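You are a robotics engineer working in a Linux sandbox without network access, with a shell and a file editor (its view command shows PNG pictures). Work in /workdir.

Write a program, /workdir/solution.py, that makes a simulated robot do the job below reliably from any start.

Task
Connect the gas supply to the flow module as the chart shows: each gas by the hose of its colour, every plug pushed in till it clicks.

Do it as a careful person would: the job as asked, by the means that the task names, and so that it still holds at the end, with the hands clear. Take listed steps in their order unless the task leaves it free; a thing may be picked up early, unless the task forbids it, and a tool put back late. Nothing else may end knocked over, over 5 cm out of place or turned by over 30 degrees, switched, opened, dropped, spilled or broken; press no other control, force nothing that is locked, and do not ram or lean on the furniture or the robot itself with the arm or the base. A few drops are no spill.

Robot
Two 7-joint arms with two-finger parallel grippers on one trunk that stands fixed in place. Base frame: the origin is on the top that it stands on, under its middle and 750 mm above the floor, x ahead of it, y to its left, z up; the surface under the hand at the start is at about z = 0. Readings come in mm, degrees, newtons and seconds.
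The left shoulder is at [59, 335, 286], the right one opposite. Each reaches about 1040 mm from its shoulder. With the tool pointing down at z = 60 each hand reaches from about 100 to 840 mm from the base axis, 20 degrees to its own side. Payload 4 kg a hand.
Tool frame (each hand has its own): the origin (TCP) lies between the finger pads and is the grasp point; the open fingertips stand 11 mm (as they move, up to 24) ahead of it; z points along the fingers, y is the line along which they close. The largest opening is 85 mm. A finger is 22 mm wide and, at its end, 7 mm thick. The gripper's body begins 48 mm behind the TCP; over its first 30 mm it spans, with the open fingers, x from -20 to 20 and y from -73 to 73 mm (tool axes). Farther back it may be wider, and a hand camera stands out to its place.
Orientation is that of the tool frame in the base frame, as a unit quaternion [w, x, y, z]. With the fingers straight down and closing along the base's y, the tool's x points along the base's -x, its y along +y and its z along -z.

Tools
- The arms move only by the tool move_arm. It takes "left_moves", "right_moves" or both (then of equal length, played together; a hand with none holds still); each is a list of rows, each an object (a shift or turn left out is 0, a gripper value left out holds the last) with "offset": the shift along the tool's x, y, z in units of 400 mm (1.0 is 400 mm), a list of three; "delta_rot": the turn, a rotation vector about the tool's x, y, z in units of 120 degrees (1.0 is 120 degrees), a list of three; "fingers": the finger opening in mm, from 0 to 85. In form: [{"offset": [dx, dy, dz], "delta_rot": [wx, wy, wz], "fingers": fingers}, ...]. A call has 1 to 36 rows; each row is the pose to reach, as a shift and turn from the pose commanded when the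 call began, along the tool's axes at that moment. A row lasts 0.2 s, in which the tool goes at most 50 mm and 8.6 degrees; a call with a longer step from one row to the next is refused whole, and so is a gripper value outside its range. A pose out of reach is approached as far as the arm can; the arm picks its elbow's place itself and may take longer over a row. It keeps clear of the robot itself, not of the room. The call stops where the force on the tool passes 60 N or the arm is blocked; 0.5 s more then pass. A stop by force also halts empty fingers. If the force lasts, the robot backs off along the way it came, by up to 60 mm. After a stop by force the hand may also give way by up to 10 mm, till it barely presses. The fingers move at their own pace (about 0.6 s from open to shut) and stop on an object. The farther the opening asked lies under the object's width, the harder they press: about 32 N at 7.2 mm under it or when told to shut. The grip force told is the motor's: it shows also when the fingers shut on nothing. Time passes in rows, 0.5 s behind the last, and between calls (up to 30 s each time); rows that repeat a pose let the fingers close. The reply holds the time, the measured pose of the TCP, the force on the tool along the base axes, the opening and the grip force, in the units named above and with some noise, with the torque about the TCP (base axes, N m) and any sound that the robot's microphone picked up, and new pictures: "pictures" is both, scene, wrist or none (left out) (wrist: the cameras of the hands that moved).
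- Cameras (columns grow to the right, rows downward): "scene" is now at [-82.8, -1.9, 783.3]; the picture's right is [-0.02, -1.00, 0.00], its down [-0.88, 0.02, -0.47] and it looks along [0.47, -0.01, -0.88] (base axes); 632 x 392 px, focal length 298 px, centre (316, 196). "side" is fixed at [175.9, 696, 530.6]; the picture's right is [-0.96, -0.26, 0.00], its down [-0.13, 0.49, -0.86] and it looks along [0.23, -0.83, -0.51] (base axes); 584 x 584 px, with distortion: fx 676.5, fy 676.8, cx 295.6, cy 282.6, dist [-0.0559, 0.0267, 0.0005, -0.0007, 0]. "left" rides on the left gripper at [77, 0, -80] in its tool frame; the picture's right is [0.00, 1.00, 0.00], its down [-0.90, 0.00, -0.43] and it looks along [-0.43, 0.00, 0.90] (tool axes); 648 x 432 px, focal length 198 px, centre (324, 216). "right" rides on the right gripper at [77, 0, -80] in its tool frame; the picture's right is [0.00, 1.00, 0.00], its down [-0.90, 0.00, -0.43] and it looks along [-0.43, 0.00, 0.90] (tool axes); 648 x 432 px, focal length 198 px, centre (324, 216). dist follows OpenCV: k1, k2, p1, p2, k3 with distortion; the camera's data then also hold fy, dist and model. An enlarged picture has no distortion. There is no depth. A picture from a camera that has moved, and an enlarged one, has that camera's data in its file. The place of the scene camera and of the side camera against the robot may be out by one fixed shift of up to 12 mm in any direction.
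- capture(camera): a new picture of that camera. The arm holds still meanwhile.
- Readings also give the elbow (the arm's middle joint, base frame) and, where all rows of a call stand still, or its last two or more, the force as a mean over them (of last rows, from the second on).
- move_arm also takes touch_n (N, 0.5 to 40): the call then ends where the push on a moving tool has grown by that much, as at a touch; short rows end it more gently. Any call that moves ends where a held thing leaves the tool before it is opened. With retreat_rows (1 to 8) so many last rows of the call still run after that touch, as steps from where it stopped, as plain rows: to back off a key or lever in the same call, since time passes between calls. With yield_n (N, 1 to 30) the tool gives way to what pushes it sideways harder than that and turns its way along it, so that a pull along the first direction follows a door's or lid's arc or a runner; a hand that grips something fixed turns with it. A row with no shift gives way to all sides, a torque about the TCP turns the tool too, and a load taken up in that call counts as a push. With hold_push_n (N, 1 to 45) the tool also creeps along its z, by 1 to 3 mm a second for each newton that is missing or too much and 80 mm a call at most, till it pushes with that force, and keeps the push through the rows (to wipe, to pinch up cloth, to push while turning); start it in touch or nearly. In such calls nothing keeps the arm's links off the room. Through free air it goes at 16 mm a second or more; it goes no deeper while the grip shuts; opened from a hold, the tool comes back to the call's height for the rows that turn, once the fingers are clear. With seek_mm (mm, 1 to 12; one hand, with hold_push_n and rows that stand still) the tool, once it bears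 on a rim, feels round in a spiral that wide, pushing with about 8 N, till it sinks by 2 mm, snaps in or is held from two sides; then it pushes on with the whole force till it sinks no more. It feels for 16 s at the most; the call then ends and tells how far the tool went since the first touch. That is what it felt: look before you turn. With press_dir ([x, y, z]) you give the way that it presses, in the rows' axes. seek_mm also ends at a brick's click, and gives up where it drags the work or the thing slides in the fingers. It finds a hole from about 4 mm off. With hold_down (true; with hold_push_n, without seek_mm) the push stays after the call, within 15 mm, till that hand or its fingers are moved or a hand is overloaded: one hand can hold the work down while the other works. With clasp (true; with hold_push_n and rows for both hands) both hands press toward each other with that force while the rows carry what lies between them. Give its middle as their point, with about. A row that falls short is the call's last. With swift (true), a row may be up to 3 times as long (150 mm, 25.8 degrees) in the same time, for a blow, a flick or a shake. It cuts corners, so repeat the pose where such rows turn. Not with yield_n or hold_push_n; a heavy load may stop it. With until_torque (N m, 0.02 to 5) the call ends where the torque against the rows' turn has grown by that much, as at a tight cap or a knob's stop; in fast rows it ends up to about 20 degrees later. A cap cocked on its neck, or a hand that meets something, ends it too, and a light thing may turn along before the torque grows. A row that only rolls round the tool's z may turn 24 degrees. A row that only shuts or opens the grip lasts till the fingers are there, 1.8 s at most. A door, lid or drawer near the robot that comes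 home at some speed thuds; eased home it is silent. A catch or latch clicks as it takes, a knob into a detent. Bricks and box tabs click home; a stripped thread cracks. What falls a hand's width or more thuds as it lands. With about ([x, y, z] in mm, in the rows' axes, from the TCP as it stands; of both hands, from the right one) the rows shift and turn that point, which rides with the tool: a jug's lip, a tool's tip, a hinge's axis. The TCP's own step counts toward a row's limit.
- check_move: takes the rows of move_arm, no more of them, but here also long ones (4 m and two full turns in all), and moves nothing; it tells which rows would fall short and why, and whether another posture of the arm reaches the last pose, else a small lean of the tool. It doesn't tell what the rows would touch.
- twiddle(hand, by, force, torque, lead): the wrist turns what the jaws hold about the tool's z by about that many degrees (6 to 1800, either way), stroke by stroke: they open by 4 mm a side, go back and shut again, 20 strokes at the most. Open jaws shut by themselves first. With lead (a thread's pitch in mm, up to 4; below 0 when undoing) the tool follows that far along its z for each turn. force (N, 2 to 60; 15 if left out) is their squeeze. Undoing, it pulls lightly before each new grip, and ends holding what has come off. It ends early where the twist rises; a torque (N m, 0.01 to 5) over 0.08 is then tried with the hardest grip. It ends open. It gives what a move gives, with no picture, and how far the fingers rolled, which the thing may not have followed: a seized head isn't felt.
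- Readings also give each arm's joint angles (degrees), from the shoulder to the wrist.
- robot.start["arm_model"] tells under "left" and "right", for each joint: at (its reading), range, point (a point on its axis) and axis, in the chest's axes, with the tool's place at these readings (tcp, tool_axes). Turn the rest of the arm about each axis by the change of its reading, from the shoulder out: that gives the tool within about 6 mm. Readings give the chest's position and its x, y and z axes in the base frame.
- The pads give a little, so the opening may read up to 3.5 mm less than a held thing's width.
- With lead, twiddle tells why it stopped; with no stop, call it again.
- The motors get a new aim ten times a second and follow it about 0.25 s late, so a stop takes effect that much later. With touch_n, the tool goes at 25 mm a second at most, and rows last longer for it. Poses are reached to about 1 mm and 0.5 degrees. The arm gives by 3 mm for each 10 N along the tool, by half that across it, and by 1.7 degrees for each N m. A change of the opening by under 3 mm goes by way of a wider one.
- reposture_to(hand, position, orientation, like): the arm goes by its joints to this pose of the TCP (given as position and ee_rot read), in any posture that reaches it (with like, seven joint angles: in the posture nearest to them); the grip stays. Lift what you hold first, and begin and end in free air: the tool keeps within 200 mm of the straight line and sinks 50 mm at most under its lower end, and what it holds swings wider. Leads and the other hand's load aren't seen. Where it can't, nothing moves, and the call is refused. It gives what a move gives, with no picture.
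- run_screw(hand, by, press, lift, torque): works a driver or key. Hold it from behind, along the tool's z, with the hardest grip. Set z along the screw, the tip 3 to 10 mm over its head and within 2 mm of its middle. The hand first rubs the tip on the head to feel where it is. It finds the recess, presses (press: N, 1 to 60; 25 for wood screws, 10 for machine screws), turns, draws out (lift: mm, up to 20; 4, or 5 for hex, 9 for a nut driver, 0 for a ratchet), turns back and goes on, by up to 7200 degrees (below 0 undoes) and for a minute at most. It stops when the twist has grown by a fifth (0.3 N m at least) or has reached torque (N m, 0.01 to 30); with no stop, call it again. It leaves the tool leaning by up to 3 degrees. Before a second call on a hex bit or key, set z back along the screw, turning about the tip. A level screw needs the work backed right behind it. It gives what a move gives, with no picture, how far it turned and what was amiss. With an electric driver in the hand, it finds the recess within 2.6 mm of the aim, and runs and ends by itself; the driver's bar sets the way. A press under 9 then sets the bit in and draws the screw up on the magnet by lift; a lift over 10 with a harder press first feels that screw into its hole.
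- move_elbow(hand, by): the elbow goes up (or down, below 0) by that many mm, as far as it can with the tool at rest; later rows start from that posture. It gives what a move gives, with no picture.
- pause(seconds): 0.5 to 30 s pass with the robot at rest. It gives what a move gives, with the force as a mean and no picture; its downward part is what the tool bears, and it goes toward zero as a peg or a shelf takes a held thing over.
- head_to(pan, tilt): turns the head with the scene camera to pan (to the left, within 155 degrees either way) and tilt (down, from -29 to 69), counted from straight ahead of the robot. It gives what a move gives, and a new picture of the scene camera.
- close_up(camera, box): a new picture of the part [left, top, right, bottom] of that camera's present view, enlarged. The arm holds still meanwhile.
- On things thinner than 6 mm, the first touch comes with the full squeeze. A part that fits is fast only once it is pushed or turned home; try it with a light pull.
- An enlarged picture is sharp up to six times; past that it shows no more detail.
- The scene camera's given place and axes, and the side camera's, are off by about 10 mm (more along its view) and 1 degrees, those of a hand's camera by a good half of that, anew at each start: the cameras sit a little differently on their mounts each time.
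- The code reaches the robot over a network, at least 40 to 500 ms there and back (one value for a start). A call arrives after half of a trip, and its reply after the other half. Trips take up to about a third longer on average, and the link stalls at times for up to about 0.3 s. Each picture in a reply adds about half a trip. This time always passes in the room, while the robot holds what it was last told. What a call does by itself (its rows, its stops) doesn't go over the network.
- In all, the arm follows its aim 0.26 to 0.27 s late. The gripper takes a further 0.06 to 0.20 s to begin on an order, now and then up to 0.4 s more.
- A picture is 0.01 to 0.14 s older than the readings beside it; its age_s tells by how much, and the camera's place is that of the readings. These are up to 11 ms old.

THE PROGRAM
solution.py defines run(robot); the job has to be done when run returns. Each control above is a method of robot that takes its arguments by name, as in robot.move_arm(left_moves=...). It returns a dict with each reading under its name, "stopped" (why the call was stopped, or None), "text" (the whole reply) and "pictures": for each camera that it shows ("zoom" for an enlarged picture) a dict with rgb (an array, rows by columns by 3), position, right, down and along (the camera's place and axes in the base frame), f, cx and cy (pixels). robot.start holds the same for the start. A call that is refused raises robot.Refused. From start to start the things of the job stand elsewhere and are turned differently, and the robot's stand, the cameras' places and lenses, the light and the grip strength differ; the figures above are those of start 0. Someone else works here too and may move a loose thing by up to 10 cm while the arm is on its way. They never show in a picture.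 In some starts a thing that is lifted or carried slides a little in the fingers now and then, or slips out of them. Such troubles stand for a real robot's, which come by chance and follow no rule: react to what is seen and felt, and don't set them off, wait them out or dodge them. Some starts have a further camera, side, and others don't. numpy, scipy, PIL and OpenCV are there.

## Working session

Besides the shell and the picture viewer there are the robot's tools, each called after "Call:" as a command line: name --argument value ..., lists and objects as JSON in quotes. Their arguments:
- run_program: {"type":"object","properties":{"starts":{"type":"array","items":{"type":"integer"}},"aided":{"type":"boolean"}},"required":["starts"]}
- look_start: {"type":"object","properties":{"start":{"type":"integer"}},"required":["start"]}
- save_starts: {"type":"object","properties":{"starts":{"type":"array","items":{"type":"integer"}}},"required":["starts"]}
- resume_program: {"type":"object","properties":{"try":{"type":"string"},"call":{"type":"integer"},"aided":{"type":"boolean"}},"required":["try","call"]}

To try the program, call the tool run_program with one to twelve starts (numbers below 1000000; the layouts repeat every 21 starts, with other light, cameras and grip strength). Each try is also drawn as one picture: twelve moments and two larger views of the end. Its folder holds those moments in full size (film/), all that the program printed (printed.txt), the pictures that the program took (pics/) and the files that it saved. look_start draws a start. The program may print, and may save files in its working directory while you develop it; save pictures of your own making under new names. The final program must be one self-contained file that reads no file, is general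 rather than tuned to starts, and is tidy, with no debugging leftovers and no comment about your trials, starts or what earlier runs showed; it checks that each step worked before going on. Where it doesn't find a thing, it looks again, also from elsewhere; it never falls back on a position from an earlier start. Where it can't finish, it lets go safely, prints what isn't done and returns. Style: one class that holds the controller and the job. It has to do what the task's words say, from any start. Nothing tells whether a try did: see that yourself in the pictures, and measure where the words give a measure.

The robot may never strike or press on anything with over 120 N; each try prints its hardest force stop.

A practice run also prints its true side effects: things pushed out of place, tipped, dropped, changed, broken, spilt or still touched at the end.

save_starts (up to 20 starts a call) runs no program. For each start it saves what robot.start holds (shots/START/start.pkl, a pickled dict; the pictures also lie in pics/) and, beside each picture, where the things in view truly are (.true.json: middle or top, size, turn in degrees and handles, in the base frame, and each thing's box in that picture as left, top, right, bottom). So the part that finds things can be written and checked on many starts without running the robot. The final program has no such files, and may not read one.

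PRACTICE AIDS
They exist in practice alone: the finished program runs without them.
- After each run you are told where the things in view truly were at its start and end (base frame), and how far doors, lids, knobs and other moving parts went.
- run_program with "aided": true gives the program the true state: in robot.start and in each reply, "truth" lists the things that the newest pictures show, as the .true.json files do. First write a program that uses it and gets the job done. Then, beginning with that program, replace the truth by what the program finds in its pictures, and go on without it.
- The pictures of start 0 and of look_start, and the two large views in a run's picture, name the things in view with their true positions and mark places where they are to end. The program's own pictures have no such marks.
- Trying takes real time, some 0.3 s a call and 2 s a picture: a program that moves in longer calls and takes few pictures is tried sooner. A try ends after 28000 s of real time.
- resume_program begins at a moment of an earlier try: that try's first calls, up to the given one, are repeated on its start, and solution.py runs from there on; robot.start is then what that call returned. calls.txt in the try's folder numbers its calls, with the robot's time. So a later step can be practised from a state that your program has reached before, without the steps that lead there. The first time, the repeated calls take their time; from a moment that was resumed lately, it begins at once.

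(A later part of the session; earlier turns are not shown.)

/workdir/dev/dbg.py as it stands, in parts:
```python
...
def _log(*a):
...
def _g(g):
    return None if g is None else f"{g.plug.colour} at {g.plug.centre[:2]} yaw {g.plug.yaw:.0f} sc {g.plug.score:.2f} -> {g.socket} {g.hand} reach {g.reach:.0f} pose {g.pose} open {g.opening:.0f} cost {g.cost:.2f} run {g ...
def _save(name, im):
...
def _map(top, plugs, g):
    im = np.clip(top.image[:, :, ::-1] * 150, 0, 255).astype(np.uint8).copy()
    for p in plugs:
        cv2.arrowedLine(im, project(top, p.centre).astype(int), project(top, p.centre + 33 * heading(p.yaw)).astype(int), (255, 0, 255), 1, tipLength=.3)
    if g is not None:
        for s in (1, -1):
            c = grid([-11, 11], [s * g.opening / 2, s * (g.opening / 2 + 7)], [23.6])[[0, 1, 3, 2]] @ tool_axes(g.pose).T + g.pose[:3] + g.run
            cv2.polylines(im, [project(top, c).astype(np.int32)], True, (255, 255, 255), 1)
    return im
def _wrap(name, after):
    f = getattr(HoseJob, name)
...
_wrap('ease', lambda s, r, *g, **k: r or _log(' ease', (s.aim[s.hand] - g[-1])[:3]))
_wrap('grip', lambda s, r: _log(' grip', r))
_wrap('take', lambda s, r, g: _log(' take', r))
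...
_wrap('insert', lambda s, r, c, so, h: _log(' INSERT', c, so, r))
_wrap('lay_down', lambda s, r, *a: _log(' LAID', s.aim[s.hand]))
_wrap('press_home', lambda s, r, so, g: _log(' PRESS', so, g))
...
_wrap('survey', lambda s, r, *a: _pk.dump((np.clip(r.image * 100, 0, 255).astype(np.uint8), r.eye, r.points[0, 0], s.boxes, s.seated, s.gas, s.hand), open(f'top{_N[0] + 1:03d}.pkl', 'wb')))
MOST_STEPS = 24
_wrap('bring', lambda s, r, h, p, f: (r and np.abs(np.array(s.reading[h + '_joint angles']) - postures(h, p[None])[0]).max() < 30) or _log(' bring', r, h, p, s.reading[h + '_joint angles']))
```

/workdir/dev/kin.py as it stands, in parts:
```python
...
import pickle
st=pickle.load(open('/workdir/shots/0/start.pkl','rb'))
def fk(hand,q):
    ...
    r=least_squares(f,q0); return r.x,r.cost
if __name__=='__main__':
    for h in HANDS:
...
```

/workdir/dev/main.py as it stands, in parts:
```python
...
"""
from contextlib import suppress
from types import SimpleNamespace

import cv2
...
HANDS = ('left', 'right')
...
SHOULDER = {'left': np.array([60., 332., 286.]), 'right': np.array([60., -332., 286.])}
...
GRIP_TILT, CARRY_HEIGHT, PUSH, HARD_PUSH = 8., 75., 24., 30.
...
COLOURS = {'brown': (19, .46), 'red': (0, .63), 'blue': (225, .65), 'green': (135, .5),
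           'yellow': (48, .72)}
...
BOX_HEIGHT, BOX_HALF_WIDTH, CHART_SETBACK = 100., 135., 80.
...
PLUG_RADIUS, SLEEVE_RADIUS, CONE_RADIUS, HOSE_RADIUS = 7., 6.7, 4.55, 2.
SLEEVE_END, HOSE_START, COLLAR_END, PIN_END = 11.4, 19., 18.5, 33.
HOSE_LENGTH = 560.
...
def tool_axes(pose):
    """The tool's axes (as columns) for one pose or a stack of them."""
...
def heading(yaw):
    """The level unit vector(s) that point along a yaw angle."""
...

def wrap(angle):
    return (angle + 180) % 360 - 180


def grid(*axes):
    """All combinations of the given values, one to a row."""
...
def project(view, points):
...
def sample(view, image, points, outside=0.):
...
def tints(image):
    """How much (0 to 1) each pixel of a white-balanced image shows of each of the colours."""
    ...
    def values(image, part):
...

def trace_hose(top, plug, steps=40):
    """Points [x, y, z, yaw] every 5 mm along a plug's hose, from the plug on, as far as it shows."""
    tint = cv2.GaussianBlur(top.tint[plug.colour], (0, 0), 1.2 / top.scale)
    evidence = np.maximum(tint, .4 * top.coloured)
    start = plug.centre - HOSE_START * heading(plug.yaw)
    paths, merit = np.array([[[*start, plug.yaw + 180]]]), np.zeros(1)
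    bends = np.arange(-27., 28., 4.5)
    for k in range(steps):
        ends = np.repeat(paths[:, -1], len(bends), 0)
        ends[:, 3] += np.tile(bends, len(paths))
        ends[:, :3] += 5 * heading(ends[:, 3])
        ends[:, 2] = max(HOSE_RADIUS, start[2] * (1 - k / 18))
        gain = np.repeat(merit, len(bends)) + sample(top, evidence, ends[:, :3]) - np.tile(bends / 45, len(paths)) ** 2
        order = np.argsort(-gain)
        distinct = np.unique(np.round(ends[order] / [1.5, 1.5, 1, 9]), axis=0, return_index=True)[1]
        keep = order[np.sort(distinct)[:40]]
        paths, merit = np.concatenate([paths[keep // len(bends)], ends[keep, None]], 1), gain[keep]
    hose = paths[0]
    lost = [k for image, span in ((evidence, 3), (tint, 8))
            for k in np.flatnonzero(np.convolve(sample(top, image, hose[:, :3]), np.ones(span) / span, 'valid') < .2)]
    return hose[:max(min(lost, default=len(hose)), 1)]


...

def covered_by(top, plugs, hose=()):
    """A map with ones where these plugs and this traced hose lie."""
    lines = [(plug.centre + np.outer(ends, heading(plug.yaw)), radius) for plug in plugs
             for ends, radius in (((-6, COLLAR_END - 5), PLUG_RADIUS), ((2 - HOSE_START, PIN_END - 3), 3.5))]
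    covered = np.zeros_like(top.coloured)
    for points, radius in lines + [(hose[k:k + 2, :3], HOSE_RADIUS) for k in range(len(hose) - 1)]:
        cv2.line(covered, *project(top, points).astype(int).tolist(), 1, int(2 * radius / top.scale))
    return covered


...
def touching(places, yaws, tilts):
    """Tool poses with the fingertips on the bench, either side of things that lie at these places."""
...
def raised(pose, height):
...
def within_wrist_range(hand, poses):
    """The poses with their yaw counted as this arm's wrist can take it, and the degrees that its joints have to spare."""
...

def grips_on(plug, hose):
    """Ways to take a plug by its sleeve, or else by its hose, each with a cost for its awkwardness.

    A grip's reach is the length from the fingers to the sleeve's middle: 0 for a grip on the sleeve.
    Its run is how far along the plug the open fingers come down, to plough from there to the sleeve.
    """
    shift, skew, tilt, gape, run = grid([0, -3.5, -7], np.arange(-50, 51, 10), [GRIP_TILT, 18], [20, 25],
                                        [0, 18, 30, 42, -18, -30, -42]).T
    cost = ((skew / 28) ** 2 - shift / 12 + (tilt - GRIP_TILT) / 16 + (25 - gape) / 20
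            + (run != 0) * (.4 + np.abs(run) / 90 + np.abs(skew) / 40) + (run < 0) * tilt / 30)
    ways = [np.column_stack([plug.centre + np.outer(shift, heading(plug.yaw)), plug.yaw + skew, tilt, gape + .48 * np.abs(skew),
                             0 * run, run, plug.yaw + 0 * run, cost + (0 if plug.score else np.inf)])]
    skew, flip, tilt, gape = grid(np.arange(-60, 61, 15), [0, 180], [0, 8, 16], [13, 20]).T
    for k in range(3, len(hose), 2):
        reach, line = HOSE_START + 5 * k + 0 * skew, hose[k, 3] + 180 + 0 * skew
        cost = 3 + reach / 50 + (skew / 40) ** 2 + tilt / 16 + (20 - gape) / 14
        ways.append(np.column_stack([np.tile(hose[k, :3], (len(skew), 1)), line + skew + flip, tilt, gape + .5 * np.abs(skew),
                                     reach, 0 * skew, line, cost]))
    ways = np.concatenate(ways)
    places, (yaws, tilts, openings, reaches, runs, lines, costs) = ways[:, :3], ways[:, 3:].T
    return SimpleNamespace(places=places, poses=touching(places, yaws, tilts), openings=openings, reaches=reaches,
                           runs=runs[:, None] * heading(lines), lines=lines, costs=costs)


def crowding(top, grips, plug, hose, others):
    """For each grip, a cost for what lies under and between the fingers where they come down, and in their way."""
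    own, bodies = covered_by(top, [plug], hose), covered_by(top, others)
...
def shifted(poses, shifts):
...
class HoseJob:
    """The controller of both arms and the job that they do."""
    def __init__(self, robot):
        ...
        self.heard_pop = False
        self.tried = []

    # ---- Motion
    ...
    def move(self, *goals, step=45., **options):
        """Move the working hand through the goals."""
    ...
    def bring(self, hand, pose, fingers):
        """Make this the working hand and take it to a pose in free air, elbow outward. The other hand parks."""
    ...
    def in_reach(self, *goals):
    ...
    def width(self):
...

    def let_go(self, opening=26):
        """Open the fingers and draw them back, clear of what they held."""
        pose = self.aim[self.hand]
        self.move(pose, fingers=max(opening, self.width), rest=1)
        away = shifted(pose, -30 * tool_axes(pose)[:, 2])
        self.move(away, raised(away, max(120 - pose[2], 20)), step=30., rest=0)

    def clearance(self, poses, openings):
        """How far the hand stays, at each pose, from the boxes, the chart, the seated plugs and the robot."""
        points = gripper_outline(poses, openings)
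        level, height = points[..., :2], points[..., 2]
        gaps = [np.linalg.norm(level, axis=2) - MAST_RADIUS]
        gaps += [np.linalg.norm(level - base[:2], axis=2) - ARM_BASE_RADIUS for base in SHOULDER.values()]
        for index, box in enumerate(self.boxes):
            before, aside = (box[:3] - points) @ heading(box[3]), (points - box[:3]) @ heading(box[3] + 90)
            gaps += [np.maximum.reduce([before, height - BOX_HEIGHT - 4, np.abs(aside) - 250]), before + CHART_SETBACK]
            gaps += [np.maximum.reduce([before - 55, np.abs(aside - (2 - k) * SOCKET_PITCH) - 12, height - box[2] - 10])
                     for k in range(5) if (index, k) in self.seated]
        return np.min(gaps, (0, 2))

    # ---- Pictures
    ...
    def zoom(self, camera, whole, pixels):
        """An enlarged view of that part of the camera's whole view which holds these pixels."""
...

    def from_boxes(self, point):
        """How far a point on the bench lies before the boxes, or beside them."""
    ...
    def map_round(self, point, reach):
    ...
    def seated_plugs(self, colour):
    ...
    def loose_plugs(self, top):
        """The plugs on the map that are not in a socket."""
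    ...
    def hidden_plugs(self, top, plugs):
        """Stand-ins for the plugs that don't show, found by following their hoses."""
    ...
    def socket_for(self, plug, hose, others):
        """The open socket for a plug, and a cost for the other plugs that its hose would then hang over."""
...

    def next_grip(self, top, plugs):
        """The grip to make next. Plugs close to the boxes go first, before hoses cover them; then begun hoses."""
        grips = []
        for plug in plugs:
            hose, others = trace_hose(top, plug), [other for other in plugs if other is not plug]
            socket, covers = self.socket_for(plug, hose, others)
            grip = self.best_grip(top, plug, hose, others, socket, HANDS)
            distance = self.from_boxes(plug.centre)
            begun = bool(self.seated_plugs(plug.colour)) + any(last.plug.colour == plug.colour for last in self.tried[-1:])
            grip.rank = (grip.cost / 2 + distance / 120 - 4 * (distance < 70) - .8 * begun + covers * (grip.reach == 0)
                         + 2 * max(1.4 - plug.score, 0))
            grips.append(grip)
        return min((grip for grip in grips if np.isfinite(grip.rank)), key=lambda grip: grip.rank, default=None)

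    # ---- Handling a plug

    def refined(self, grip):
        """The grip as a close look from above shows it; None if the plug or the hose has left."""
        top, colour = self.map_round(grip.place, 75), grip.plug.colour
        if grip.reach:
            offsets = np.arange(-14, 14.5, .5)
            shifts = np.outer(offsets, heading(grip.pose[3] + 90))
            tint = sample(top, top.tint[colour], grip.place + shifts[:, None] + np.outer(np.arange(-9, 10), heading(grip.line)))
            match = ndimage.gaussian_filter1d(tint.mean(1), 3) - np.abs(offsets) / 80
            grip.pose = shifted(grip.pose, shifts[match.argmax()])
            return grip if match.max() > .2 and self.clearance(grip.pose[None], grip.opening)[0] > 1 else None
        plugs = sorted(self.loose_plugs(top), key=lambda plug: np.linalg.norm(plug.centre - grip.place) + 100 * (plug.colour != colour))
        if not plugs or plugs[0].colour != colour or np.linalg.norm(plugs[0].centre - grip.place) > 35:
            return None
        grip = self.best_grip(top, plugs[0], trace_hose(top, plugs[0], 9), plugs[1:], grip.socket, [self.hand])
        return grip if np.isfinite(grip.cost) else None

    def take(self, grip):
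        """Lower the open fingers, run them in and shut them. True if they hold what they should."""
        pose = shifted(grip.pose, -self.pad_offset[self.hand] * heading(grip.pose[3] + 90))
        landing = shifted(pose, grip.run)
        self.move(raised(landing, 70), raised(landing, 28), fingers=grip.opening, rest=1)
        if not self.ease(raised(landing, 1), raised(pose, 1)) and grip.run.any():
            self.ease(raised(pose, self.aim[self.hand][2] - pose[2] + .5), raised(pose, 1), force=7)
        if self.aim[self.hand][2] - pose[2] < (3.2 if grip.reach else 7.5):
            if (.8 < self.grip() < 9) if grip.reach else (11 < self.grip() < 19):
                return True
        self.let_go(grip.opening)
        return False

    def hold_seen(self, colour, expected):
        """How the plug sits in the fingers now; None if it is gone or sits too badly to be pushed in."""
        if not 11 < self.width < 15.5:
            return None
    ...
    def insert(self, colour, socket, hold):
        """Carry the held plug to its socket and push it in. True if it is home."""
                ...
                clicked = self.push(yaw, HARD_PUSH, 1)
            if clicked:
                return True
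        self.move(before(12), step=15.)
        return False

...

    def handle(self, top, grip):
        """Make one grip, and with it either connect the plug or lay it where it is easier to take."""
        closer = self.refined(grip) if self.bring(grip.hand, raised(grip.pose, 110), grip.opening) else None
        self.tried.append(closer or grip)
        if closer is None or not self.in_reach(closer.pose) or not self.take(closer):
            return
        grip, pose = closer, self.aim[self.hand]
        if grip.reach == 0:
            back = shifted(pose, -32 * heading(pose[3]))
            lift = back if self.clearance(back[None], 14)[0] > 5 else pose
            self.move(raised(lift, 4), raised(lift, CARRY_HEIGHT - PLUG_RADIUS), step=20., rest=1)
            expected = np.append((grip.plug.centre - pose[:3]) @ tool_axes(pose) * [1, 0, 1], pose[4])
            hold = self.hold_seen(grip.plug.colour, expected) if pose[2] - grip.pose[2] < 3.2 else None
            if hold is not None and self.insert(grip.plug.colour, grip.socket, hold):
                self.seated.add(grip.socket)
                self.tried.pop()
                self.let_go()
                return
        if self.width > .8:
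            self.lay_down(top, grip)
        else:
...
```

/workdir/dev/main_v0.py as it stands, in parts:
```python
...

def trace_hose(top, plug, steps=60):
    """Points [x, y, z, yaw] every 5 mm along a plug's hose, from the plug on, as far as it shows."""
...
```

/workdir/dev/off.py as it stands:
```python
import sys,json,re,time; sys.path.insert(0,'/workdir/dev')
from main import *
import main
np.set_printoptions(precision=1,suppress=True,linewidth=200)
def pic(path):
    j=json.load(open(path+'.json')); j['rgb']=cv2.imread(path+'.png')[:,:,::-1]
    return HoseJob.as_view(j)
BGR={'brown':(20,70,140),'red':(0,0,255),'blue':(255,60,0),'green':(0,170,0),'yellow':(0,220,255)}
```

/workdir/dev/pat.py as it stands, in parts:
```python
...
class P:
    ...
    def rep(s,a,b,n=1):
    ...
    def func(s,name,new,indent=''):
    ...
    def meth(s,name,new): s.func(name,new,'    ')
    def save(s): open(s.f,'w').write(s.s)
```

View /tmp/a.png

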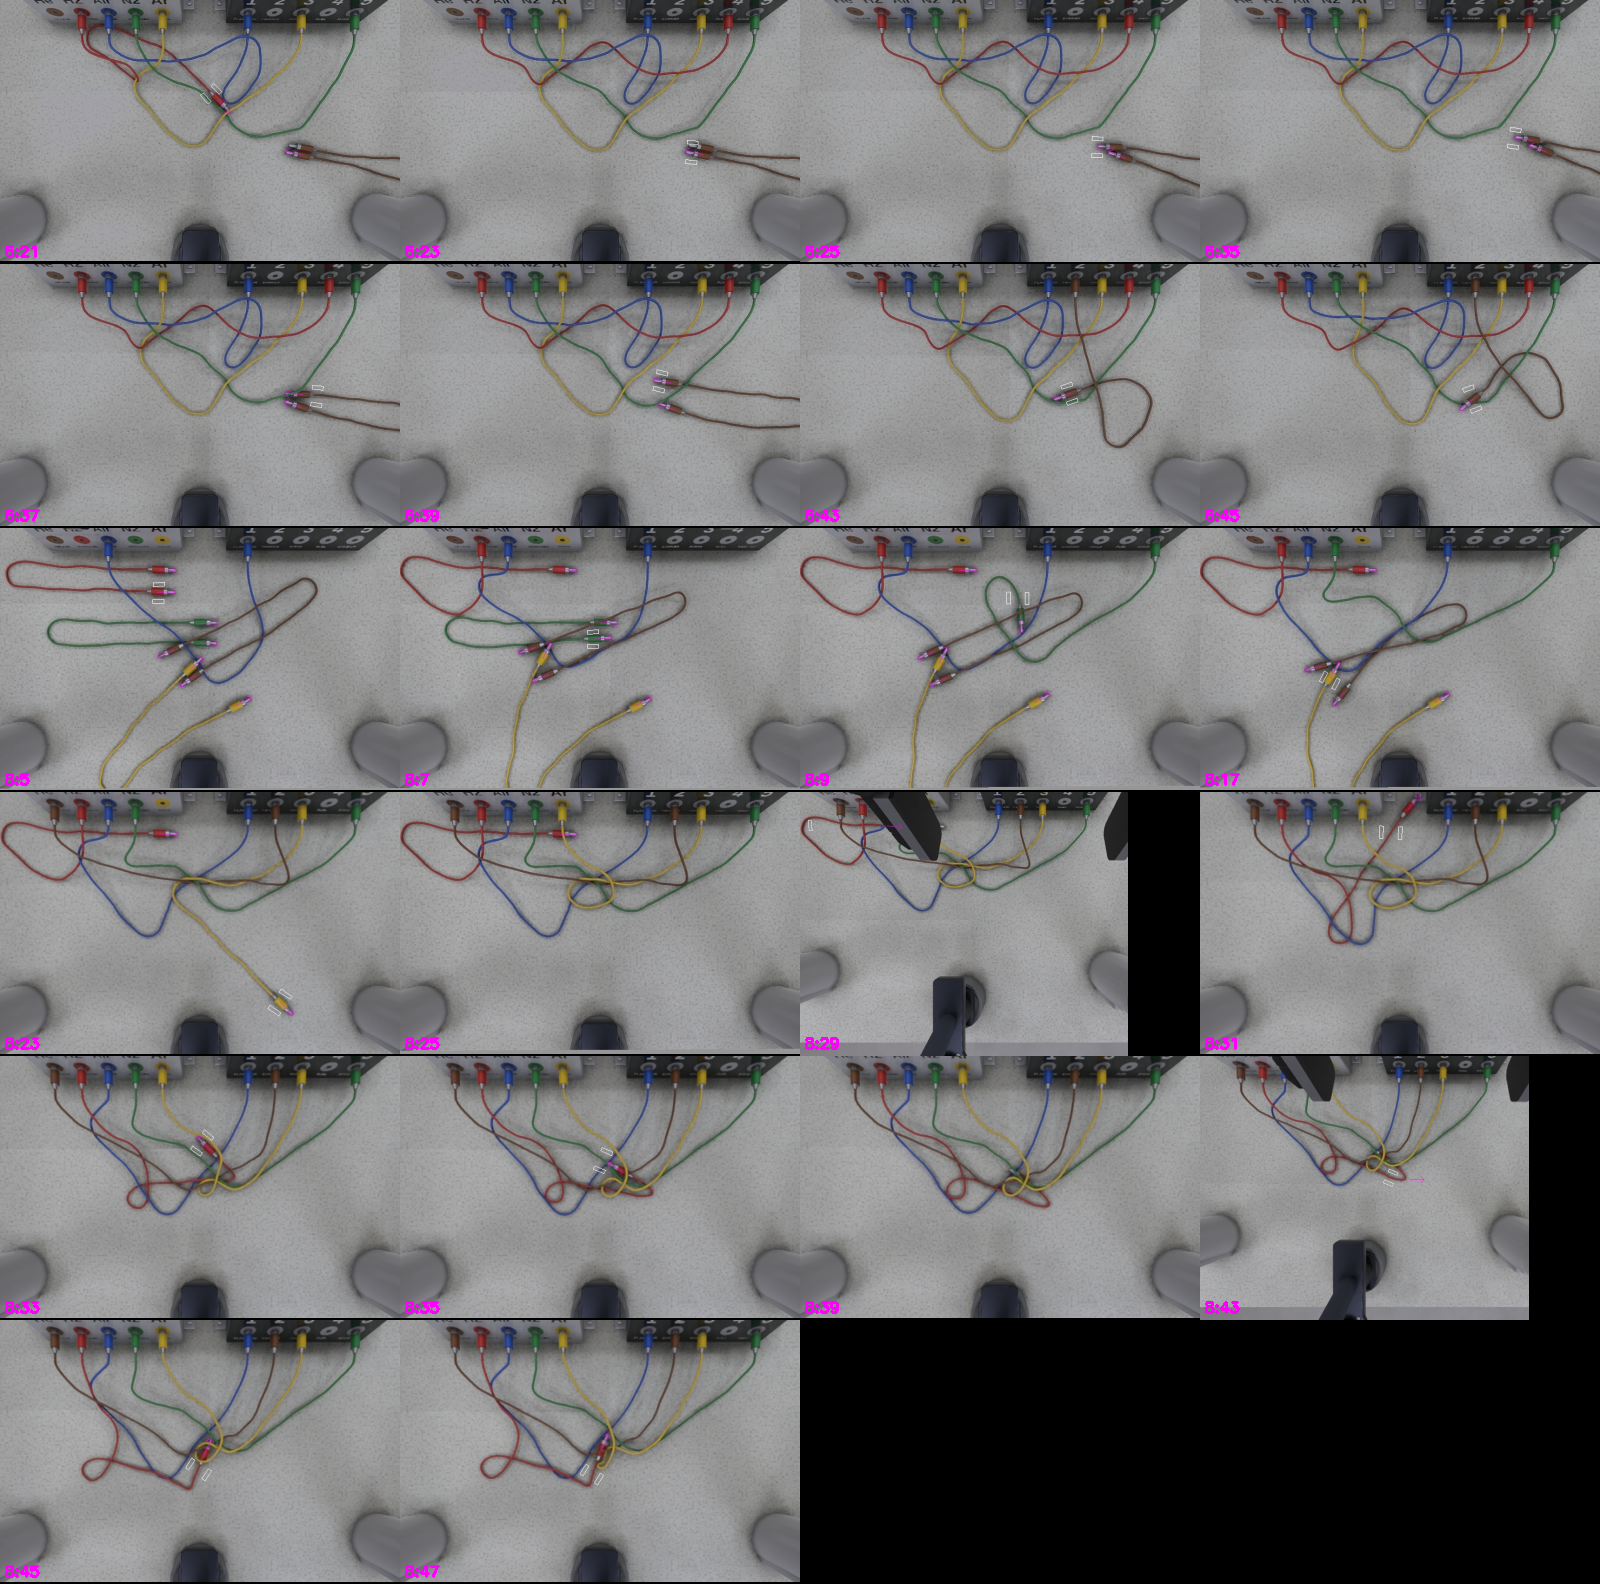

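```bash
cd /workdir/dev; cat pat.py; cat t7.py; ls ../runs
```

```text
import re
class P:
    def __init__(s,f='main.py'): s.f=f; s.s=open(f).read()
    def rep(s,a,b,n=1):
        assert s.s.count(a)==n,(a,s.s.count(a)); s.s=s.s.replace(a,b)
    def func(s,name,new,indent=''):
        m=re.search(r'^%sdef %s\(.*?(?=^%s(def |@|# ----)|^class |^def |\Z)'%(indent,name,indent),s.s,re.S|re.M); assert m,name
        s.s=s.s[:m.start()]+(new.strip('\n')+('\n\n' if indent else '\n\n\n') if new else '')+s.s[m.end():]
    def meth(s,name,new): s.func(name,new,'    ')
    def save(s): open(s.f,'w').write(s.s)
from off import *
import pickle,glob
exec(open('dbg.py').read().replace("open('log.txt', 'w', buffering=1)","sys.stdout").replace("f'd{_N[0]:03d}","f'/tmp/d{_N[0]:03d}"))
for s in (0,3,7,11,16,19):
    class R: start=pickle.load(open(f'/workdir/shots/{s}/start.pkl','rb'))
    j=HoseJob(R); j.hand='left'
    d=f'/workdir/runs/007_start{s}/'; a=np.array(re.findall(r'-?\d+\.\d*',open(d+'printed.txt').read().split('\n')[1]),float)
    j.boxes_seen_by={h:a[6:14].reshape(2,4) for h in HANDS}
    for k,c in enumerate(COLOURS): j.gas[0,k]=j.gas[1,(1,3,0,4,2)[k]]=c
    vs=[remounted(pic(p[:-4]),a[:6]) for p in sorted(glob.glob(d+'pics/*zoom.png'))[6:8]]
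    t=time.time(); top=top_view(vs,(-20,-520),(a[6]+40,520),1.); plugs=j.loose_plugs(top); t1=time.time(); g=j.next_grip(top,plugs); print(round(t1-t,1),round(time.time()-t1,1))
    if s in (0,):
      for p in plugs:
        h=trace_hose(top,p); o=[q for q in plugs if q is not p]; print('     ',_g(j.best_grip(top,p,h,o,j.socket_for(p,h,o)[0],HANDS)))
      t=time.time(); print([(e.colour,e.centre) for e in j.hidden_plugs(top,plugs[::2])],[(e.colour,e.centre) for e in j.hidden_plugs(top,[])],time.time()-t)
    j.hand=g.hand; j.aim[g.hand]=g.pose; j.move=lambda *a,**k: True; j.ease=lambda *a,**k: print('  ease',a) or True; j.let_go=lambda:0
    t=time.time(); j.lay_down(top,g); print(round(time.time()-t,1))
003_start0
004_start0
005_start0
006_start0
007_start0
007_start11
007_start16
007_start19
007_start3
007_start7
008_start16
008_start7
009_start7
010_start0
010_start1
010_start19
010_start2
010_start4
010_start7
011_start0
012_start2
012_start7
013_start2
013_start7
014_start0
014_start1
014_start19
014_start5
014_start6
014_start8
```

```bash
cd /workdir/dev; cat > p3.py <<'E'
from pat import P
p=P()
p.func('covered_by','''
def strokes(top, lines):
    """A map with ones along these lines, each given by its points and its half width."""
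    drawn = np.zeros_like(top.coloured)
    for points, radius in lines:
        cv2.polylines(drawn, [project(top, points).astype(np.int32)], False, 1, int(2 * radius / top.scale))
    return drawn


def surroundings(top, plug, hose, others):
    """Three maps in one: the plug with its hose, whatever else lies about, and the other plugs alone."""
    def axis(of, *lengths):
        return of.centre + np.outer(lengths, heading(of.yaw))

    def outline(of):
        return [(axis(of, -6, COLLAR_END - 5), PLUG_RADIUS), (axis(of, 2 - HOSE_START, PIN_END - 3), 3.5)]

    lead = np.vstack([plug.centre, hose[:, :3]])
    own_colour = strokes(top, [(axis(plug, -8, 8), PLUG_RADIUS + 2.5), (lead, HOSE_RADIUS + 2.5)])
    bodies = strokes(top, [line for other in others for line in outline(other)])
    clutter = np.maximum.reduce([top.coloured - top.tint[plug.colour], top.coloured * (1 - own_colour), bodies])
    return np.dstack([strokes(top, outline(plug) + [(lead, HOSE_RADIUS)]), clutter, bodies])


def room_round(top, clutter):
    """A map of the distance to the nearest clutter."""
    return np.minimum(cv2.distanceTransform((clutter < .5).astype(np.uint8), cv2.DIST_L2, 3) * top.scale, 100)
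''')
p.func('grips_on','''
def sleeve_grips(plug):
    """Ways to take a plug by its sleeve, each with a cost for its awkwardness.

    A grip's run leads from the sleeve to where the open fingers come down; from there they plough in.
    """
    shift, skew, tilt, gape, run = grid([0, -3.5, -7], np.arange(-50, 51, 10), [GRIP_TILT, 18], [20, 25],
                                        [0, 18, 30, 42, -18, -30, -42]).T
    places = plug.centre + np.outer(shift, heading(plug.yaw))
    costs = ((skew / 36) ** 2 - shift / 12 + (tilt - GRIP_TILT) / 16 + (25 - gape) / 20
             + (run != 0) * (.4 + np.abs(run) / 90 + np.abs(skew) / 40) + (run < 0) * tilt / 30)
    return SimpleNamespace(pinch=False, place=places, pose=touching(places, plug.yaw + skew, tilt), cost=costs,
                           opening=gape + .48 * np.abs(skew), run=np.outer(run, heading(plug.yaw)))


def hose_grips(drags):
    """Ways to pinch a hose for each of these drags, each with a cost for its awkwardness."""
    index, skew, flip, tilt, gape = grid(range(len(drags)), np.arange(-60, 61, 15), [0, 180], [0, 8, 16], [13, 20]).T
    drags = np.array(drags)[index.astype(int)]
    starts = np.array([drag.start for drag in drags])
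    costs = 2 + np.array([drag.cost for drag in drags]) + (skew / 50) ** 2 + tilt / 24 + (20 - gape) / 20
    return SimpleNamespace(pinch=True, place=starts[:, :3], pose=touching(starts, starts[:, 3] + skew + flip, tilt),
                           cost=costs, opening=gape + .5 * np.abs(skew), run=0 * starts[:, :3], drag=drags)


def trailed(chain, ends):
    """Where the links of a chain lie when its first one has been pulled straight to each of these ends."""
    links = np.linalg.norm(np.diff(chain, axis=0), axis=1)
    chains = np.tile(chain[:, None], (1, len(ends), 1))
    for share in np.linspace(.1, 1, 10):
        chains[0] = chain[0] + share * (ends - chain[0])
        for k, link in enumerate(links):
            span = chains[k + 1] - chains[k]
            chains[k + 1] = chains[k] + span * link / np.maximum(np.linalg.norm(span, axis=1, keepdims=True), link)
    return chains
''')
p.func('crowding','''
def crowding(top, maps, grips):
    """For each grip, a cost for what lies under and between the fingers where they come down, and in their way."""
    def seen(along, shares, outward=(0,), part=1.):
        along, share, out = grid(along, shares, outward).T
        across = share * grips.opening[:, None] + np.sign(share) * out
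        points = ((grips.place + part * grips.run)[:, None] + along[:, None] * heading(grips.pose[:, None, 3])
                  + across[..., None] * heading(grips.pose[:, None, 3] + 90))
        return np.moveaxis(sample(top, maps, points), 2, 0)

    pad = np.linspace(-12, 12, 9)
    first, midway, last = (seen(pad, [-.5, .5], [0, 2.5, 5, 7.5], part) for part in (1, .5, 0))
    between = seen(pad, np.linspace(-.42, .42, 8))
    through = np.minimum(*(seen(end * np.array([13, 17, 21]), np.linspace(-.55, .55, 15))[1].max(1) for end in (-1, 1)))
    landing = 2 * first[1].max(1) + 4 * first[1].mean(1) + 10 * between[1].mean(1) + 3 * through + 5 * between[2].max(1)
    on_own, on_others = np.maximum.reduce([first, midway, last])[::2].max(2)
    return landing + 2 * on_own + 4 * on_others + 3 * last[1].mean(1) + 3 * seen(pad, [-.3, 0, .3], part=0)[1].mean(1)
''')
p.rep('''def wrap(angle):''','''def bearing(vectors):
    return np.degrees(np.arctan2(vectors[..., 1], vectors[..., 0]))


def wrap(angle):''')
p.rep("def trace_hose(top, plug, steps=40):","def trace_hose(top, plug, steps=60):")
p.rep("        self.tried = []\n","        self.tried = {colour: [] for colour in COLOURS}\n")
p.meth('let_go','''
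    def let_go(self, opening=26):
        """Open the fingers and draw them back, clear of what they held."""
        pose = self.aim[self.hand]
        self.move(pose, fingers=max(opening, self.width), rest=1)
        away = shifted(pose, -30 * tool_axes(pose)[:, 2])
        self.move(away, raised(away, max(120 - away[2], 10)), step=30., rest=1)

    def rise_free(self):
        """Rise slowly with open fingers. If a connected hose has caught on them, give it slack and shake it off."""
        for twist in (0, 40, -40, 70, -70):
            pose = self.aim[self.hand]
            taut = np.linalg.norm(self.reading[self.hand + '_ft_force']) > 5
            if not taut and (not self.seated or self.ease(raised(pose, max(260 - pose[2], 5)), fingers=85)):
                return
            slack = np.array([self.boxes[:, 0].min() - 150, pose[1] / 2, 120, np.clip(pose[3], -60, 60), 0, 0])
            low = slack + [0, 0, -55, twist, 0, 0]
            self.move(slack, low, fingers=85, step=20.)
            self.move(raised(low, 55), step=20., fingers=40 if twist else 85)
''')
p.meth('ease','''
    def ease(self, *goals, force=5, fingers=None):
        """Move slowly through the goals, but stop at a touch. True if there was none."""
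        return self.move(*goals, step=5., rest=1, touch_n=force, fingers=fingers)
''')
p.meth('from_boxes','''
    def from_boxes(self, points):
        """How far points on the bench lie before the boxes, or beside them."""
        return np.minimum(*(np.maximum((box[:3] - points) @ heading(box[3]),
                                       np.abs((box[:3] - points) @ heading(box[3] + 90)) - BOX_HALF_WIDTH)
                            for box in self.boxes))

    def off_work_area(self, points):
        """How far points lie outside that part of the bench where both hands can work freely."""
        bases = [190 - np.linalg.norm(points[..., :2] - base[:2], axis=-1) for base in SHOULDER.values()]
        edges = [75 - self.from_boxes(points), 110 - points[..., 0], np.abs(points[..., 1]) - 340]
        return np.clip(np.maximum.reduce(bases + edges), 0, None)
''')
p.meth('best_grip','''
    def lying_cost(self, top, room, centres, yaws):
        """How badly a plug would lie at each of these poses, and a little farther ahead: crowded, or out of the way."""
        points = centres[:, None] + np.array([-18, 0, 15, 33, 55, 75])[:, None] * heading(yaws)[:, None]
        tight, off = np.clip(1 - sample(top, room, points) / 24, 0, 1), self.off_work_area(points)
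        return 4 * tight[:, :3].max(1) + tight[:, 3:].mean(1) + off[:, 1] / 12 + off[:, 4] / 60

    def tethered(self, colour, places, length):
        """Whether so much hose is too little to reach these places from the plug of this colour that is seated."""
        return sum(np.linalg.norm(places - plug.centre, axis=1) > length - 90 for plug in self.seated_plugs(colour))

    def drags(self, top, clutter, plug, hose):
        """For places along the hose, the best way to drag the plug into the open by pinching the hose there."""
        room = room_round(top, clutter)
        hanging = room_round(top, clutter * sum(top.tint[self.gas[socket]] for socket in self.seated))
        lengths, ways = grid([30, 55, 80, 110, 145, 180, 220], np.arange(0, 360, 15)).T
        shares = np.linspace(0, 1, 25)[:, None, None]
        drags = []
        for k in range(3, len(hose), 3):
            track = hose[k, :3] + (15 + shares * (lengths[:, None] - 15)) * heading(ways)
            chains = trailed(np.vstack([hose[k::-3, :3], plug.centre]), track[-1])
            crosses = sample(top, hanging, track, 100.).min(0) < 15
            costs = (self.lying_cost(top, room, chains[-1], bearing(chains[-1] - chains[-2])) + 4 * crosses
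                     + lengths / 250 + k / 30 + self.off_work_area(track[-1]) / 20
                     + 20 * self.tethered(plug.colour, track[-1], HOSE_LENGTH - 5 * k))
            best = costs.argmin()
            drags.append(SimpleNamespace(start=hose[k] + [0, 0, 0, 180], cost=costs[best],
                                         end=np.append(track[-1, best], bearing(chains[1, best] - chains[0, best])),
                                         height=5 if sample(top, room, track[:, best], 100.).min() > 13 else 20))
        return drags

    def cheapest(self, top, maps, grips, plug, socket, hands):
        """The cheapest of these grips for one of these hands that touches nothing fixed."""
        clearance = np.minimum(self.clearance(grips.pose, grips.opening),
                               self.clearance(shifted(grips.pose, grips.run), grips.opening))
        common = grips.cost + crowding(top, maps, grips) + np.clip(12 - clearance, 0, None) / 12
        tried = self.tried[plug.colour]
        common += .8 * len(list(takewhile(lambda earlier: earlier.pinch == grips.pinch, reversed(tried))))
        place, yaw = self.socket(socket)
        choices = []
        for hand in hands:
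            poses, spare = within_wrist_range(hand, grips.pose)
            spare_at_socket = within_wrist_range(hand, np.array([[*(place - 60 * heading(yaw)), yaw, GRIP_TILT, 0]]))[1]
            costs = (common + np.clip(60 - spare, 0, None) / 30 + np.abs(poses[:, 3] - self.aim[self.hand][3]) / 300
                     + (not grips.pinch) * np.clip(40 - spare_at_socket, 0, 30) / 40 + .2 * (hand != self.hand))
            for earlier in tried:
                alike = np.linalg.norm(grips.place + grips.run - earlier.place - earlier.run, axis=1) < 14
                costs += alike * (.8 + .4 * (hand == earlier.hand))
            costs[(clearance < 3) | (spare < 15)] = np.inf
            k = costs.argmin()
            choices.append(SimpleNamespace(plug=plug, socket=socket, hand=hand, pinch=grips.pinch, place=grips.place[k],
                                           pose=poses[k], opening=grips.opening[k], run=grips.run[k], cost=costs[k],
                                           drag=grips.drag[k] if grips.pinch else None))
        return min(choices, key=lambda grip: grip.cost)

    def best_grip(self, top, plug, hose, others, socket):
        """The best way to take a plug: by its sleeve, or else by its hose to drag it into the open."""
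        maps = surroundings(top, plug, hose, others)
        grips = [self.cheapest(top, maps, sleeve_grips(plug), plug, socket, HANDS)] if plug.score else []
        if len(hose) > 3 and not any(grip.cost < 2.6 for grip in grips):
            pinches = hose_grips(self.drags(top, maps[..., 1], plug, hose))
            grips.append(self.cheapest(top, maps, pinches, plug, socket, HANDS))
        return min((grip for grip in grips if np.isfinite(grip.cost)), key=lambda grip: grip.cost, default=None)
''')
p.meth('next_grip','''
    def next_grip(self, top, plugs):
        """The grip to make next. Plugs close to the boxes go first, before hoses cover them; then begun hoses."""
        grips = []
        for plug in plugs:
            hose, others = trace_hose(top, plug), [other for other in plugs if other is not plug]
            socket, covers = self.socket_for(plug, hose, others)
            grip = self.best_grip(top, plug, hose, others, socket)
            if grip:
                distance, tries = self.from_boxes(plug.centre), len(self.tried[plug.colour])
                urgency = (distance < 70) * (4 + (70 - distance) / 10) + 1.2 * bool(self.seated_plugs(plug.colour) or tries)
                grip.rank = (grip.cost / 3 + distance / 120 - urgency + tries ** 2 / 10 + covers * (not grip.pinch)
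                             + 2 * max(1.4 - plug.score, 0))
                grips.append(grip)
        return min(grips, key=lambda grip: grip.rank, default=None)
''')
p.meth('refined','''
    def refined(self, grip):
        """The grip as a close look from above shows it; None if things have moved or lie worse than they seemed."""
        top, colour = self.map_round(grip.place, 75), grip.plug.colour
        if grip.pinch:
            offsets = np.arange(-14, 14.5, .5)
            shifts = np.outer(offsets, heading(grip.pose[3] + 90))
            stretch = grip.place + np.outer(np.arange(-9, 10), heading(grip.drag.start[3]))
            tint = sample(top, top.tint[colour], stretch + shifts[:, None]).mean(1)
            match = ndimage.gaussian_filter1d(tint, 3) - np.abs(offsets) / 80
            grip.pose, grip.eye = shifted(grip.pose, shifts[match.argmax()]), top.eye
            return grip if match.max() > .2 and self.clearance(grip.pose[None], grip.opening)[0] > 1 else None
        plugs = self.loose_plugs(top)
        plugs.sort(key=lambda plug: np.linalg.norm(plug.centre - grip.place) + 100 * (plug.colour != colour))
        if not plugs or plugs[0].colour != colour or np.linalg.norm(plugs[0].centre - grip.place) > 35:
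            return None
        maps = surroundings(top, plugs[0], trace_hose(top, plugs[0], 11), plugs[1:])
        closer = self.cheapest(top, maps, sleeve_grips(plugs[0]), plugs[0], grip.socket, [self.hand])
        closer.eye = top.eye
        return closer if closer.cost < max(grip.cost + 1, 3.5) + len(self.tried[colour]) else None
''')
p.meth('take','''
    def take(self, grip):
        """Lower the open fingers along the line of sight, run them in and shut them. True if they hold what they should."""
        pose = shifted(grip.pose, -self.pad_offset[self.hand] * heading(grip.pose[3] + 90))
        landing, sight = shifted(pose, grip.run), grip.eye - grip.place - grip.run
        for way in (sight / sight[2], np.array([0, 0, 1.])):
            approach = shifted(landing, np.outer([70, 28, 12], way))
            if self.clearance(approach, grip.opening).min() > 2:
                break
        self.move(*approach[:2], fingers=grip.opening, rest=1)
        if not self.ease(raised(landing, 1), raised(pose, 1)) and grip.run.any():
            self.ease(raised(pose, self.aim[self.hand][2] - pose[2] + .5), raised(pose, 1), force=7)
        if self.aim[self.hand][2] - pose[2] > (3.2 if grip.pinch else 7.5):
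            return False
        return .8 < self.grip() < 9 if grip.pinch else 11 < self.grip() < 19
''')
p.rep('''            if clicked:
                return True
''','''            if clicked:
                self.move(shifted(self.aim[self.hand], 3 * heading(yaw)), rest=1)
                return True
''')
p.meth('lay_down','''
    def connect(self, grip):
        """Lift the plug that has been taken and push it into its socket. True if it is home."""
        pose = self.aim[self.hand]
        back = shifted(pose, -32 * heading(pose[3]))
        lift = back if self.clearance(back[None], 14)[0] > 5 else pose
        self.move(raised(lift, 4), raised(lift, CARRY_HEIGHT - PLUG_RADIUS), step=20., rest=1)
        expected = np.append((grip.plug.centre - pose[:3]) @ tool_axes(pose) * [1, 0, 1], pose[4])
        hold = self.hold_seen(grip.plug.colour, expected) if pose[2] - grip.pose[2] < 3.2 else None
        return hold is not None and self.insert(grip.plug.colour, grip.socket, hold)

    def put_down(self, poses, costs, height):
        """Carry what is held, at this height, to the cheapest of these poses; not as far if it is held back."""
        start = self.aim[self.hand]
        poses, spare = within_wrist_range(self.hand, poses)
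        unfit = (self.clearance(poses, 26) < 12) | (spare < 25) | (np.abs(poses[:, 3] - start[3]) > 200)
        pose = poses[(costs + 100 * unfit).argmin()]
        start = raised(start, pose[2] + height - start[2])
        self.move(start, step=20., rest=0)
        if not self.ease(raised(pose, height), force=6):
            back = start - self.aim[self.hand]
            self.move(self.aim[self.hand] + back * 25 / max(np.linalg.norm(back[:3]), 25), step=10., rest=0)
            pose = raised(self.aim[self.hand], -height)
        if self.width > .8 and self.clearance(pose[None], 26)[0] > 3:
            self.move(raised(pose, min(height, 20)), step=20., rest=0)
            self.ease(raised(pose, 1.5))

    def drag(self, grip):
        """Drag the pinched hose as planned, turning the hand with it as far as it can."""
        shares = np.array([1, .7, .4, 0])
        yaws = grip.pose[3] + shares * np.clip(wrap(grip.drag.end[3] - grip.drag.start[3]), -80, 80)
        self.put_down(touching(np.tile(grip.drag.end, (4, 1)), yaws, grip.pose[4] + 0 * yaws), -shares, grip.drag.height)

    def lay_down(self, top, grip):
        """Lay the held plug in a free place nearby, where it can be taken anew."""
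        start = self.aim[self.hand]
        room = room_round(top, surroundings(top, grip.plug, trace_hose(top, grip.plug, 12), [])[..., 1])
        options = grid(np.arange(110, self.boxes[:, 0].min() - 70, 14), np.arange(-340, 341, 14), [PLUG_RADIUS],
                       np.arange(-135, 136, 45))
        spots, yaws = options[:, :3], options[:, 3]
        costs = (self.lying_cost(top, room, spots, yaws) + np.linalg.norm(spots[:, :2] - start[:2], axis=1) / 80
                 + np.abs(wrap(yaws - start[3])) / 120 + 20 * self.tethered(grip.plug.colour, spots, HOSE_LENGTH))
        self.put_down(touching(spots, yaws, grip.pose[4] + 0 * yaws), costs, CARRY_HEIGHT - PLUG_RADIUS)
''')
p.meth('handle','''
    def handle(self, top, grip):
        """Make one grip, and with it either connect the plug or bring it where it is easier to take."""
        closer = self.refined(grip) if self.bring(grip.hand, raised(grip.pose, 110), grip.opening) else None
        self.tried[grip.plug.colour].append(closer or grip)
        if closer is None or not self.in_reach(closer.pose):
            return
        grip, taken = closer, self.take(closer)
        if taken and grip.pinch:
            self.drag(grip)
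        elif taken and self.connect(grip):
            self.seated.add(grip.socket)
            self.tried[grip.plug.colour].clear()
            self.let_go()
            return
        elif taken and self.width > .8:
            self.lay_down(top, grip)
        self.let_go(26 if taken else grip.opening)
        self.rise_free()
''')
p.rep("from contextlib import suppress\n","from contextlib import suppress\nfrom itertools import takewhile\n")
p.save()

d=P('dbg.py')
d.rep('''reach {g.reach:.0f} pose {g.pose} open {g.opening:.0f} cost {g.cost:.2f} run {g.run @ heading(g.line):.0f}"''',
 '''reach {np.linalg.norm(g.place - g.plug.centre) * g.pinch:.0f} pose {g.pose} open {g.opening:.0f} cost {g.cost:.2f} run {g.run @ heading(g.plug.yaw):.0f}"''')
d.rep("    return im\n","""        if g.pinch: cv2.arrowedLine(im, project(top, g.place).astype(int), project(top, g.drag.end[:3]).astype(int), (255, 255, 0) if g.drag.height < 10 else (0, 128, 255), 1, tipLength=.1)
    return im
""")
d.rep("_wrap('grip', lambda s, r: _log(' grip', r))","""_grip = HoseJob.grip
def _grip2(s):
    v = s.zoom(s.hand, s.lens[s.hand], project(s.lens[s.hand], grid([-45, 45], [-25, 25], [18])))
    cv2.imwrite(f'g{_N[0]:03d}.jpg', cv2.resize(v.image[:, 108:-108, ::-1], (300, 300), interpolation=cv2.INTER_AREA))
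    r = _grip(s); _log(' grip', r, 'z', round(s.aim[s.hand][2], 1)); return r
HoseJob.grip = _grip2
_wrap('rise_free', lambda s, r: abs(s.aim[s.hand][2] - 260) < 5 or not s.seated or _log(' ROSE', s.aim[s.hand]))""")
d.rep("_wrap('lay_down'","_wrap('put_down'")
d.rep("MOST_STEPS = 24","MOST_STEPS = 30")
d.save()
E
python p3.py; cat > t8.py <<'E'
# planner on saved survey maps: t8.py RUNNAME n n ...
from off import *
import pickle,glob
exec(open('dbg.py').read().replace("open('log.txt', 'w', buffering=1)","sys.stdout").replace("f'd{_N[0]:03d}","f'/tmp/d{_N[0]:03d}"))
def load(run,n):
    im,eye,p0,boxes,seated,gas,hand=pickle.load(open(f'../runs/{run}/top{n:03d}.pkl','rb'))
    image=im.astype(np.float32)/100+.005; high=p0[:2]+.5; scale=1.
    xs=p0[0]-np.arange(im.shape[0]); ys=p0[1]-np.arange(im.shape[1])
    light=np.log(image.mean(2)+.1); fine=light-cv2.GaussianBlur(light,(0,0),3)
    top=SimpleNamespace(image=image,eye=eye,scale=1.,points=grid(xs,ys,[7.]).reshape(len(xs),len(ys),3),axes=np.array([[0.,-1,0],[-1,0,0],[0,0,-1]]),f=eye[2]-7,centre=(high-eye[:2])[::-1],tint=tints(cv2.GaussianBlur(image,(0,0),.6)),glint=np.clip(cv2.GaussianBlur(np.abs(fine),(0,0),1.2)/.2,0,1))
    top.coloured=sum(top.tint.values())
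    class R: start=pickle.load(open(f'/workdir/shots/0/start.pkl','rb'))
    j=HoseJob(R); j.hand=hand; j.boxes_seen_by={h:boxes for h in HANDS}; j.seated=seated; j.gas=gas
    return j,top
if __name__=='__main__':
  ims=[]
  for a in sys.argv[1:]:
    if not a.isdigit(): run=a; continue
    j,top=load(run,int(a)); plugs=j.loose_plugs(top); t=time.time(); g=j.next_grip(top,plugs+(j.hidden_plugs(top,plugs) if not plugs else [])); print(run,a,round(time.time()-t,1),g and g.pinch and round(g.drag.cost,1))
    im=_map(top,plugs,g)
    if g and g.pinch:
        h=trace_hose(top,g.plug); k=np.linalg.norm(h[:,:3]-g.place,axis=1).argmin(); c=trailed(np.vstack([h[k::-3,:3],g.plug.centre]),g.drag.end[None,:3])[:,0]
        cv2.polylines(im,[project(top,c).astype(np.int32)],False,(0,0,0),1); cv2.circle(im,project(top,c[-1]).astype(int),7,(0,0,0),1)
    im=cv2.resize(im[:486,150:-150],(533,350),interpolation=cv2.INTER_AREA); cv2.putText(im,run.split('start')[-1]+':'+a,(4,342),0,.5,(255,0,255),2); ims.append(im)
  while len(ims)%3: ims.append(ims[0]*0)
  cv2.imwrite('/tmp/a.png',np.vstack([np.hstack(ims[i:i+3]) for i in range(0,len(ims),3)]))
E
python t8.py 014_start0 11 29 35 43 014_start6 21 23 014_start8 1 25 31 33 45 014_start19 29 | sed 's/pose \[[^]]*\]//; s/\/tmp.*//'
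```

```text
[0] NEXT seated 2 loose 8 red at [332.7 112.5] yaw -82 sc 1.67 -> (1, 3) right reach 0  open 25 cost 0.47 run 0 
014_start0 11 1.2 False
[0] NEXT seated 8 loose 2 brown at [320.7  91.5] yaw -66 sc 1.25 -> (0, 0) right reach 0  open 25 cost 5.94 run 0 
014_start0 29 0.3 False
[0] NEXT seated 8 loose 2 brown at [286.9 116.3] yaw 108 sc 1.40 -> (0, 0) left reach 0  open 20 cost 3.47 run 0 
014_start0 35 0.3 False
[0] NEXT seated 9 loose 1 yellow at [241.2 -20.5] yaw 87 sc 1.49 -> (0, 4) left reach 108  open 20 cost 5.39 run 0 
014_start0 43 0.5 2.9
[0] NEXT seated 7 loose 2 red at [278.5 -32.5] yaw -138 sc 1.62 -> (1, 3) right reach 0  open 25 cost 5.16 run -30 
014_start6 21 0.6 False
[0] NEXT seated 8 loose 1 brown at [ 176.9 -190.5] yaw 76 sc 1.44 -> (1, 1) left reach 0  open 30 cost 2.60 run 18 
014_start6 23 0.2 False
[0] NEXT seated 0 loose 10 red at [387.4  76.1] yaw -92 sc 1.65 -> (0, 1) right reach 34  open 50 cost 8.41 run 0 
014_start8 1 1.5 1.6
[0] NEXT seated 9 loose 1 red at [387.2  75.9] yaw -94 sc 1.44 -> (1, 3) left reach 294  open 28 cost 12.78 run 0 
014_start8 25 0.5 9.9
[0] NEXT seated 9 loose 1 red at [432.  -15.5] yaw -41 sc 1.58 -> (1, 3) right reach 228  open 13 cost 10.02 run 0 
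014_start8 31 0.4 7.4
[0] NEXT seated 9 loose 1 red at [290.8 -17.3] yaw 44 sc 1.52 -> (1, 3) left reach 0  open 25 cost 6.53 run 42 
014_start8 33 0.2 False
[0] NEXT seated 9 loose 1 red at [214.6  -8.1] yaw -23 sc 1.41 -> (1, 3) left reach 34  open 20 cost 2.76 run 0 
014_start8 45 0.5 0.7
[0] NEXT seated 8 loose 2 green at [324.5 -42.1] yaw -97 sc 1.24 -> (0, 3) left reach 34  open 13 cost 3.51 run 0 
014_start19 29 1.1 0.9
```

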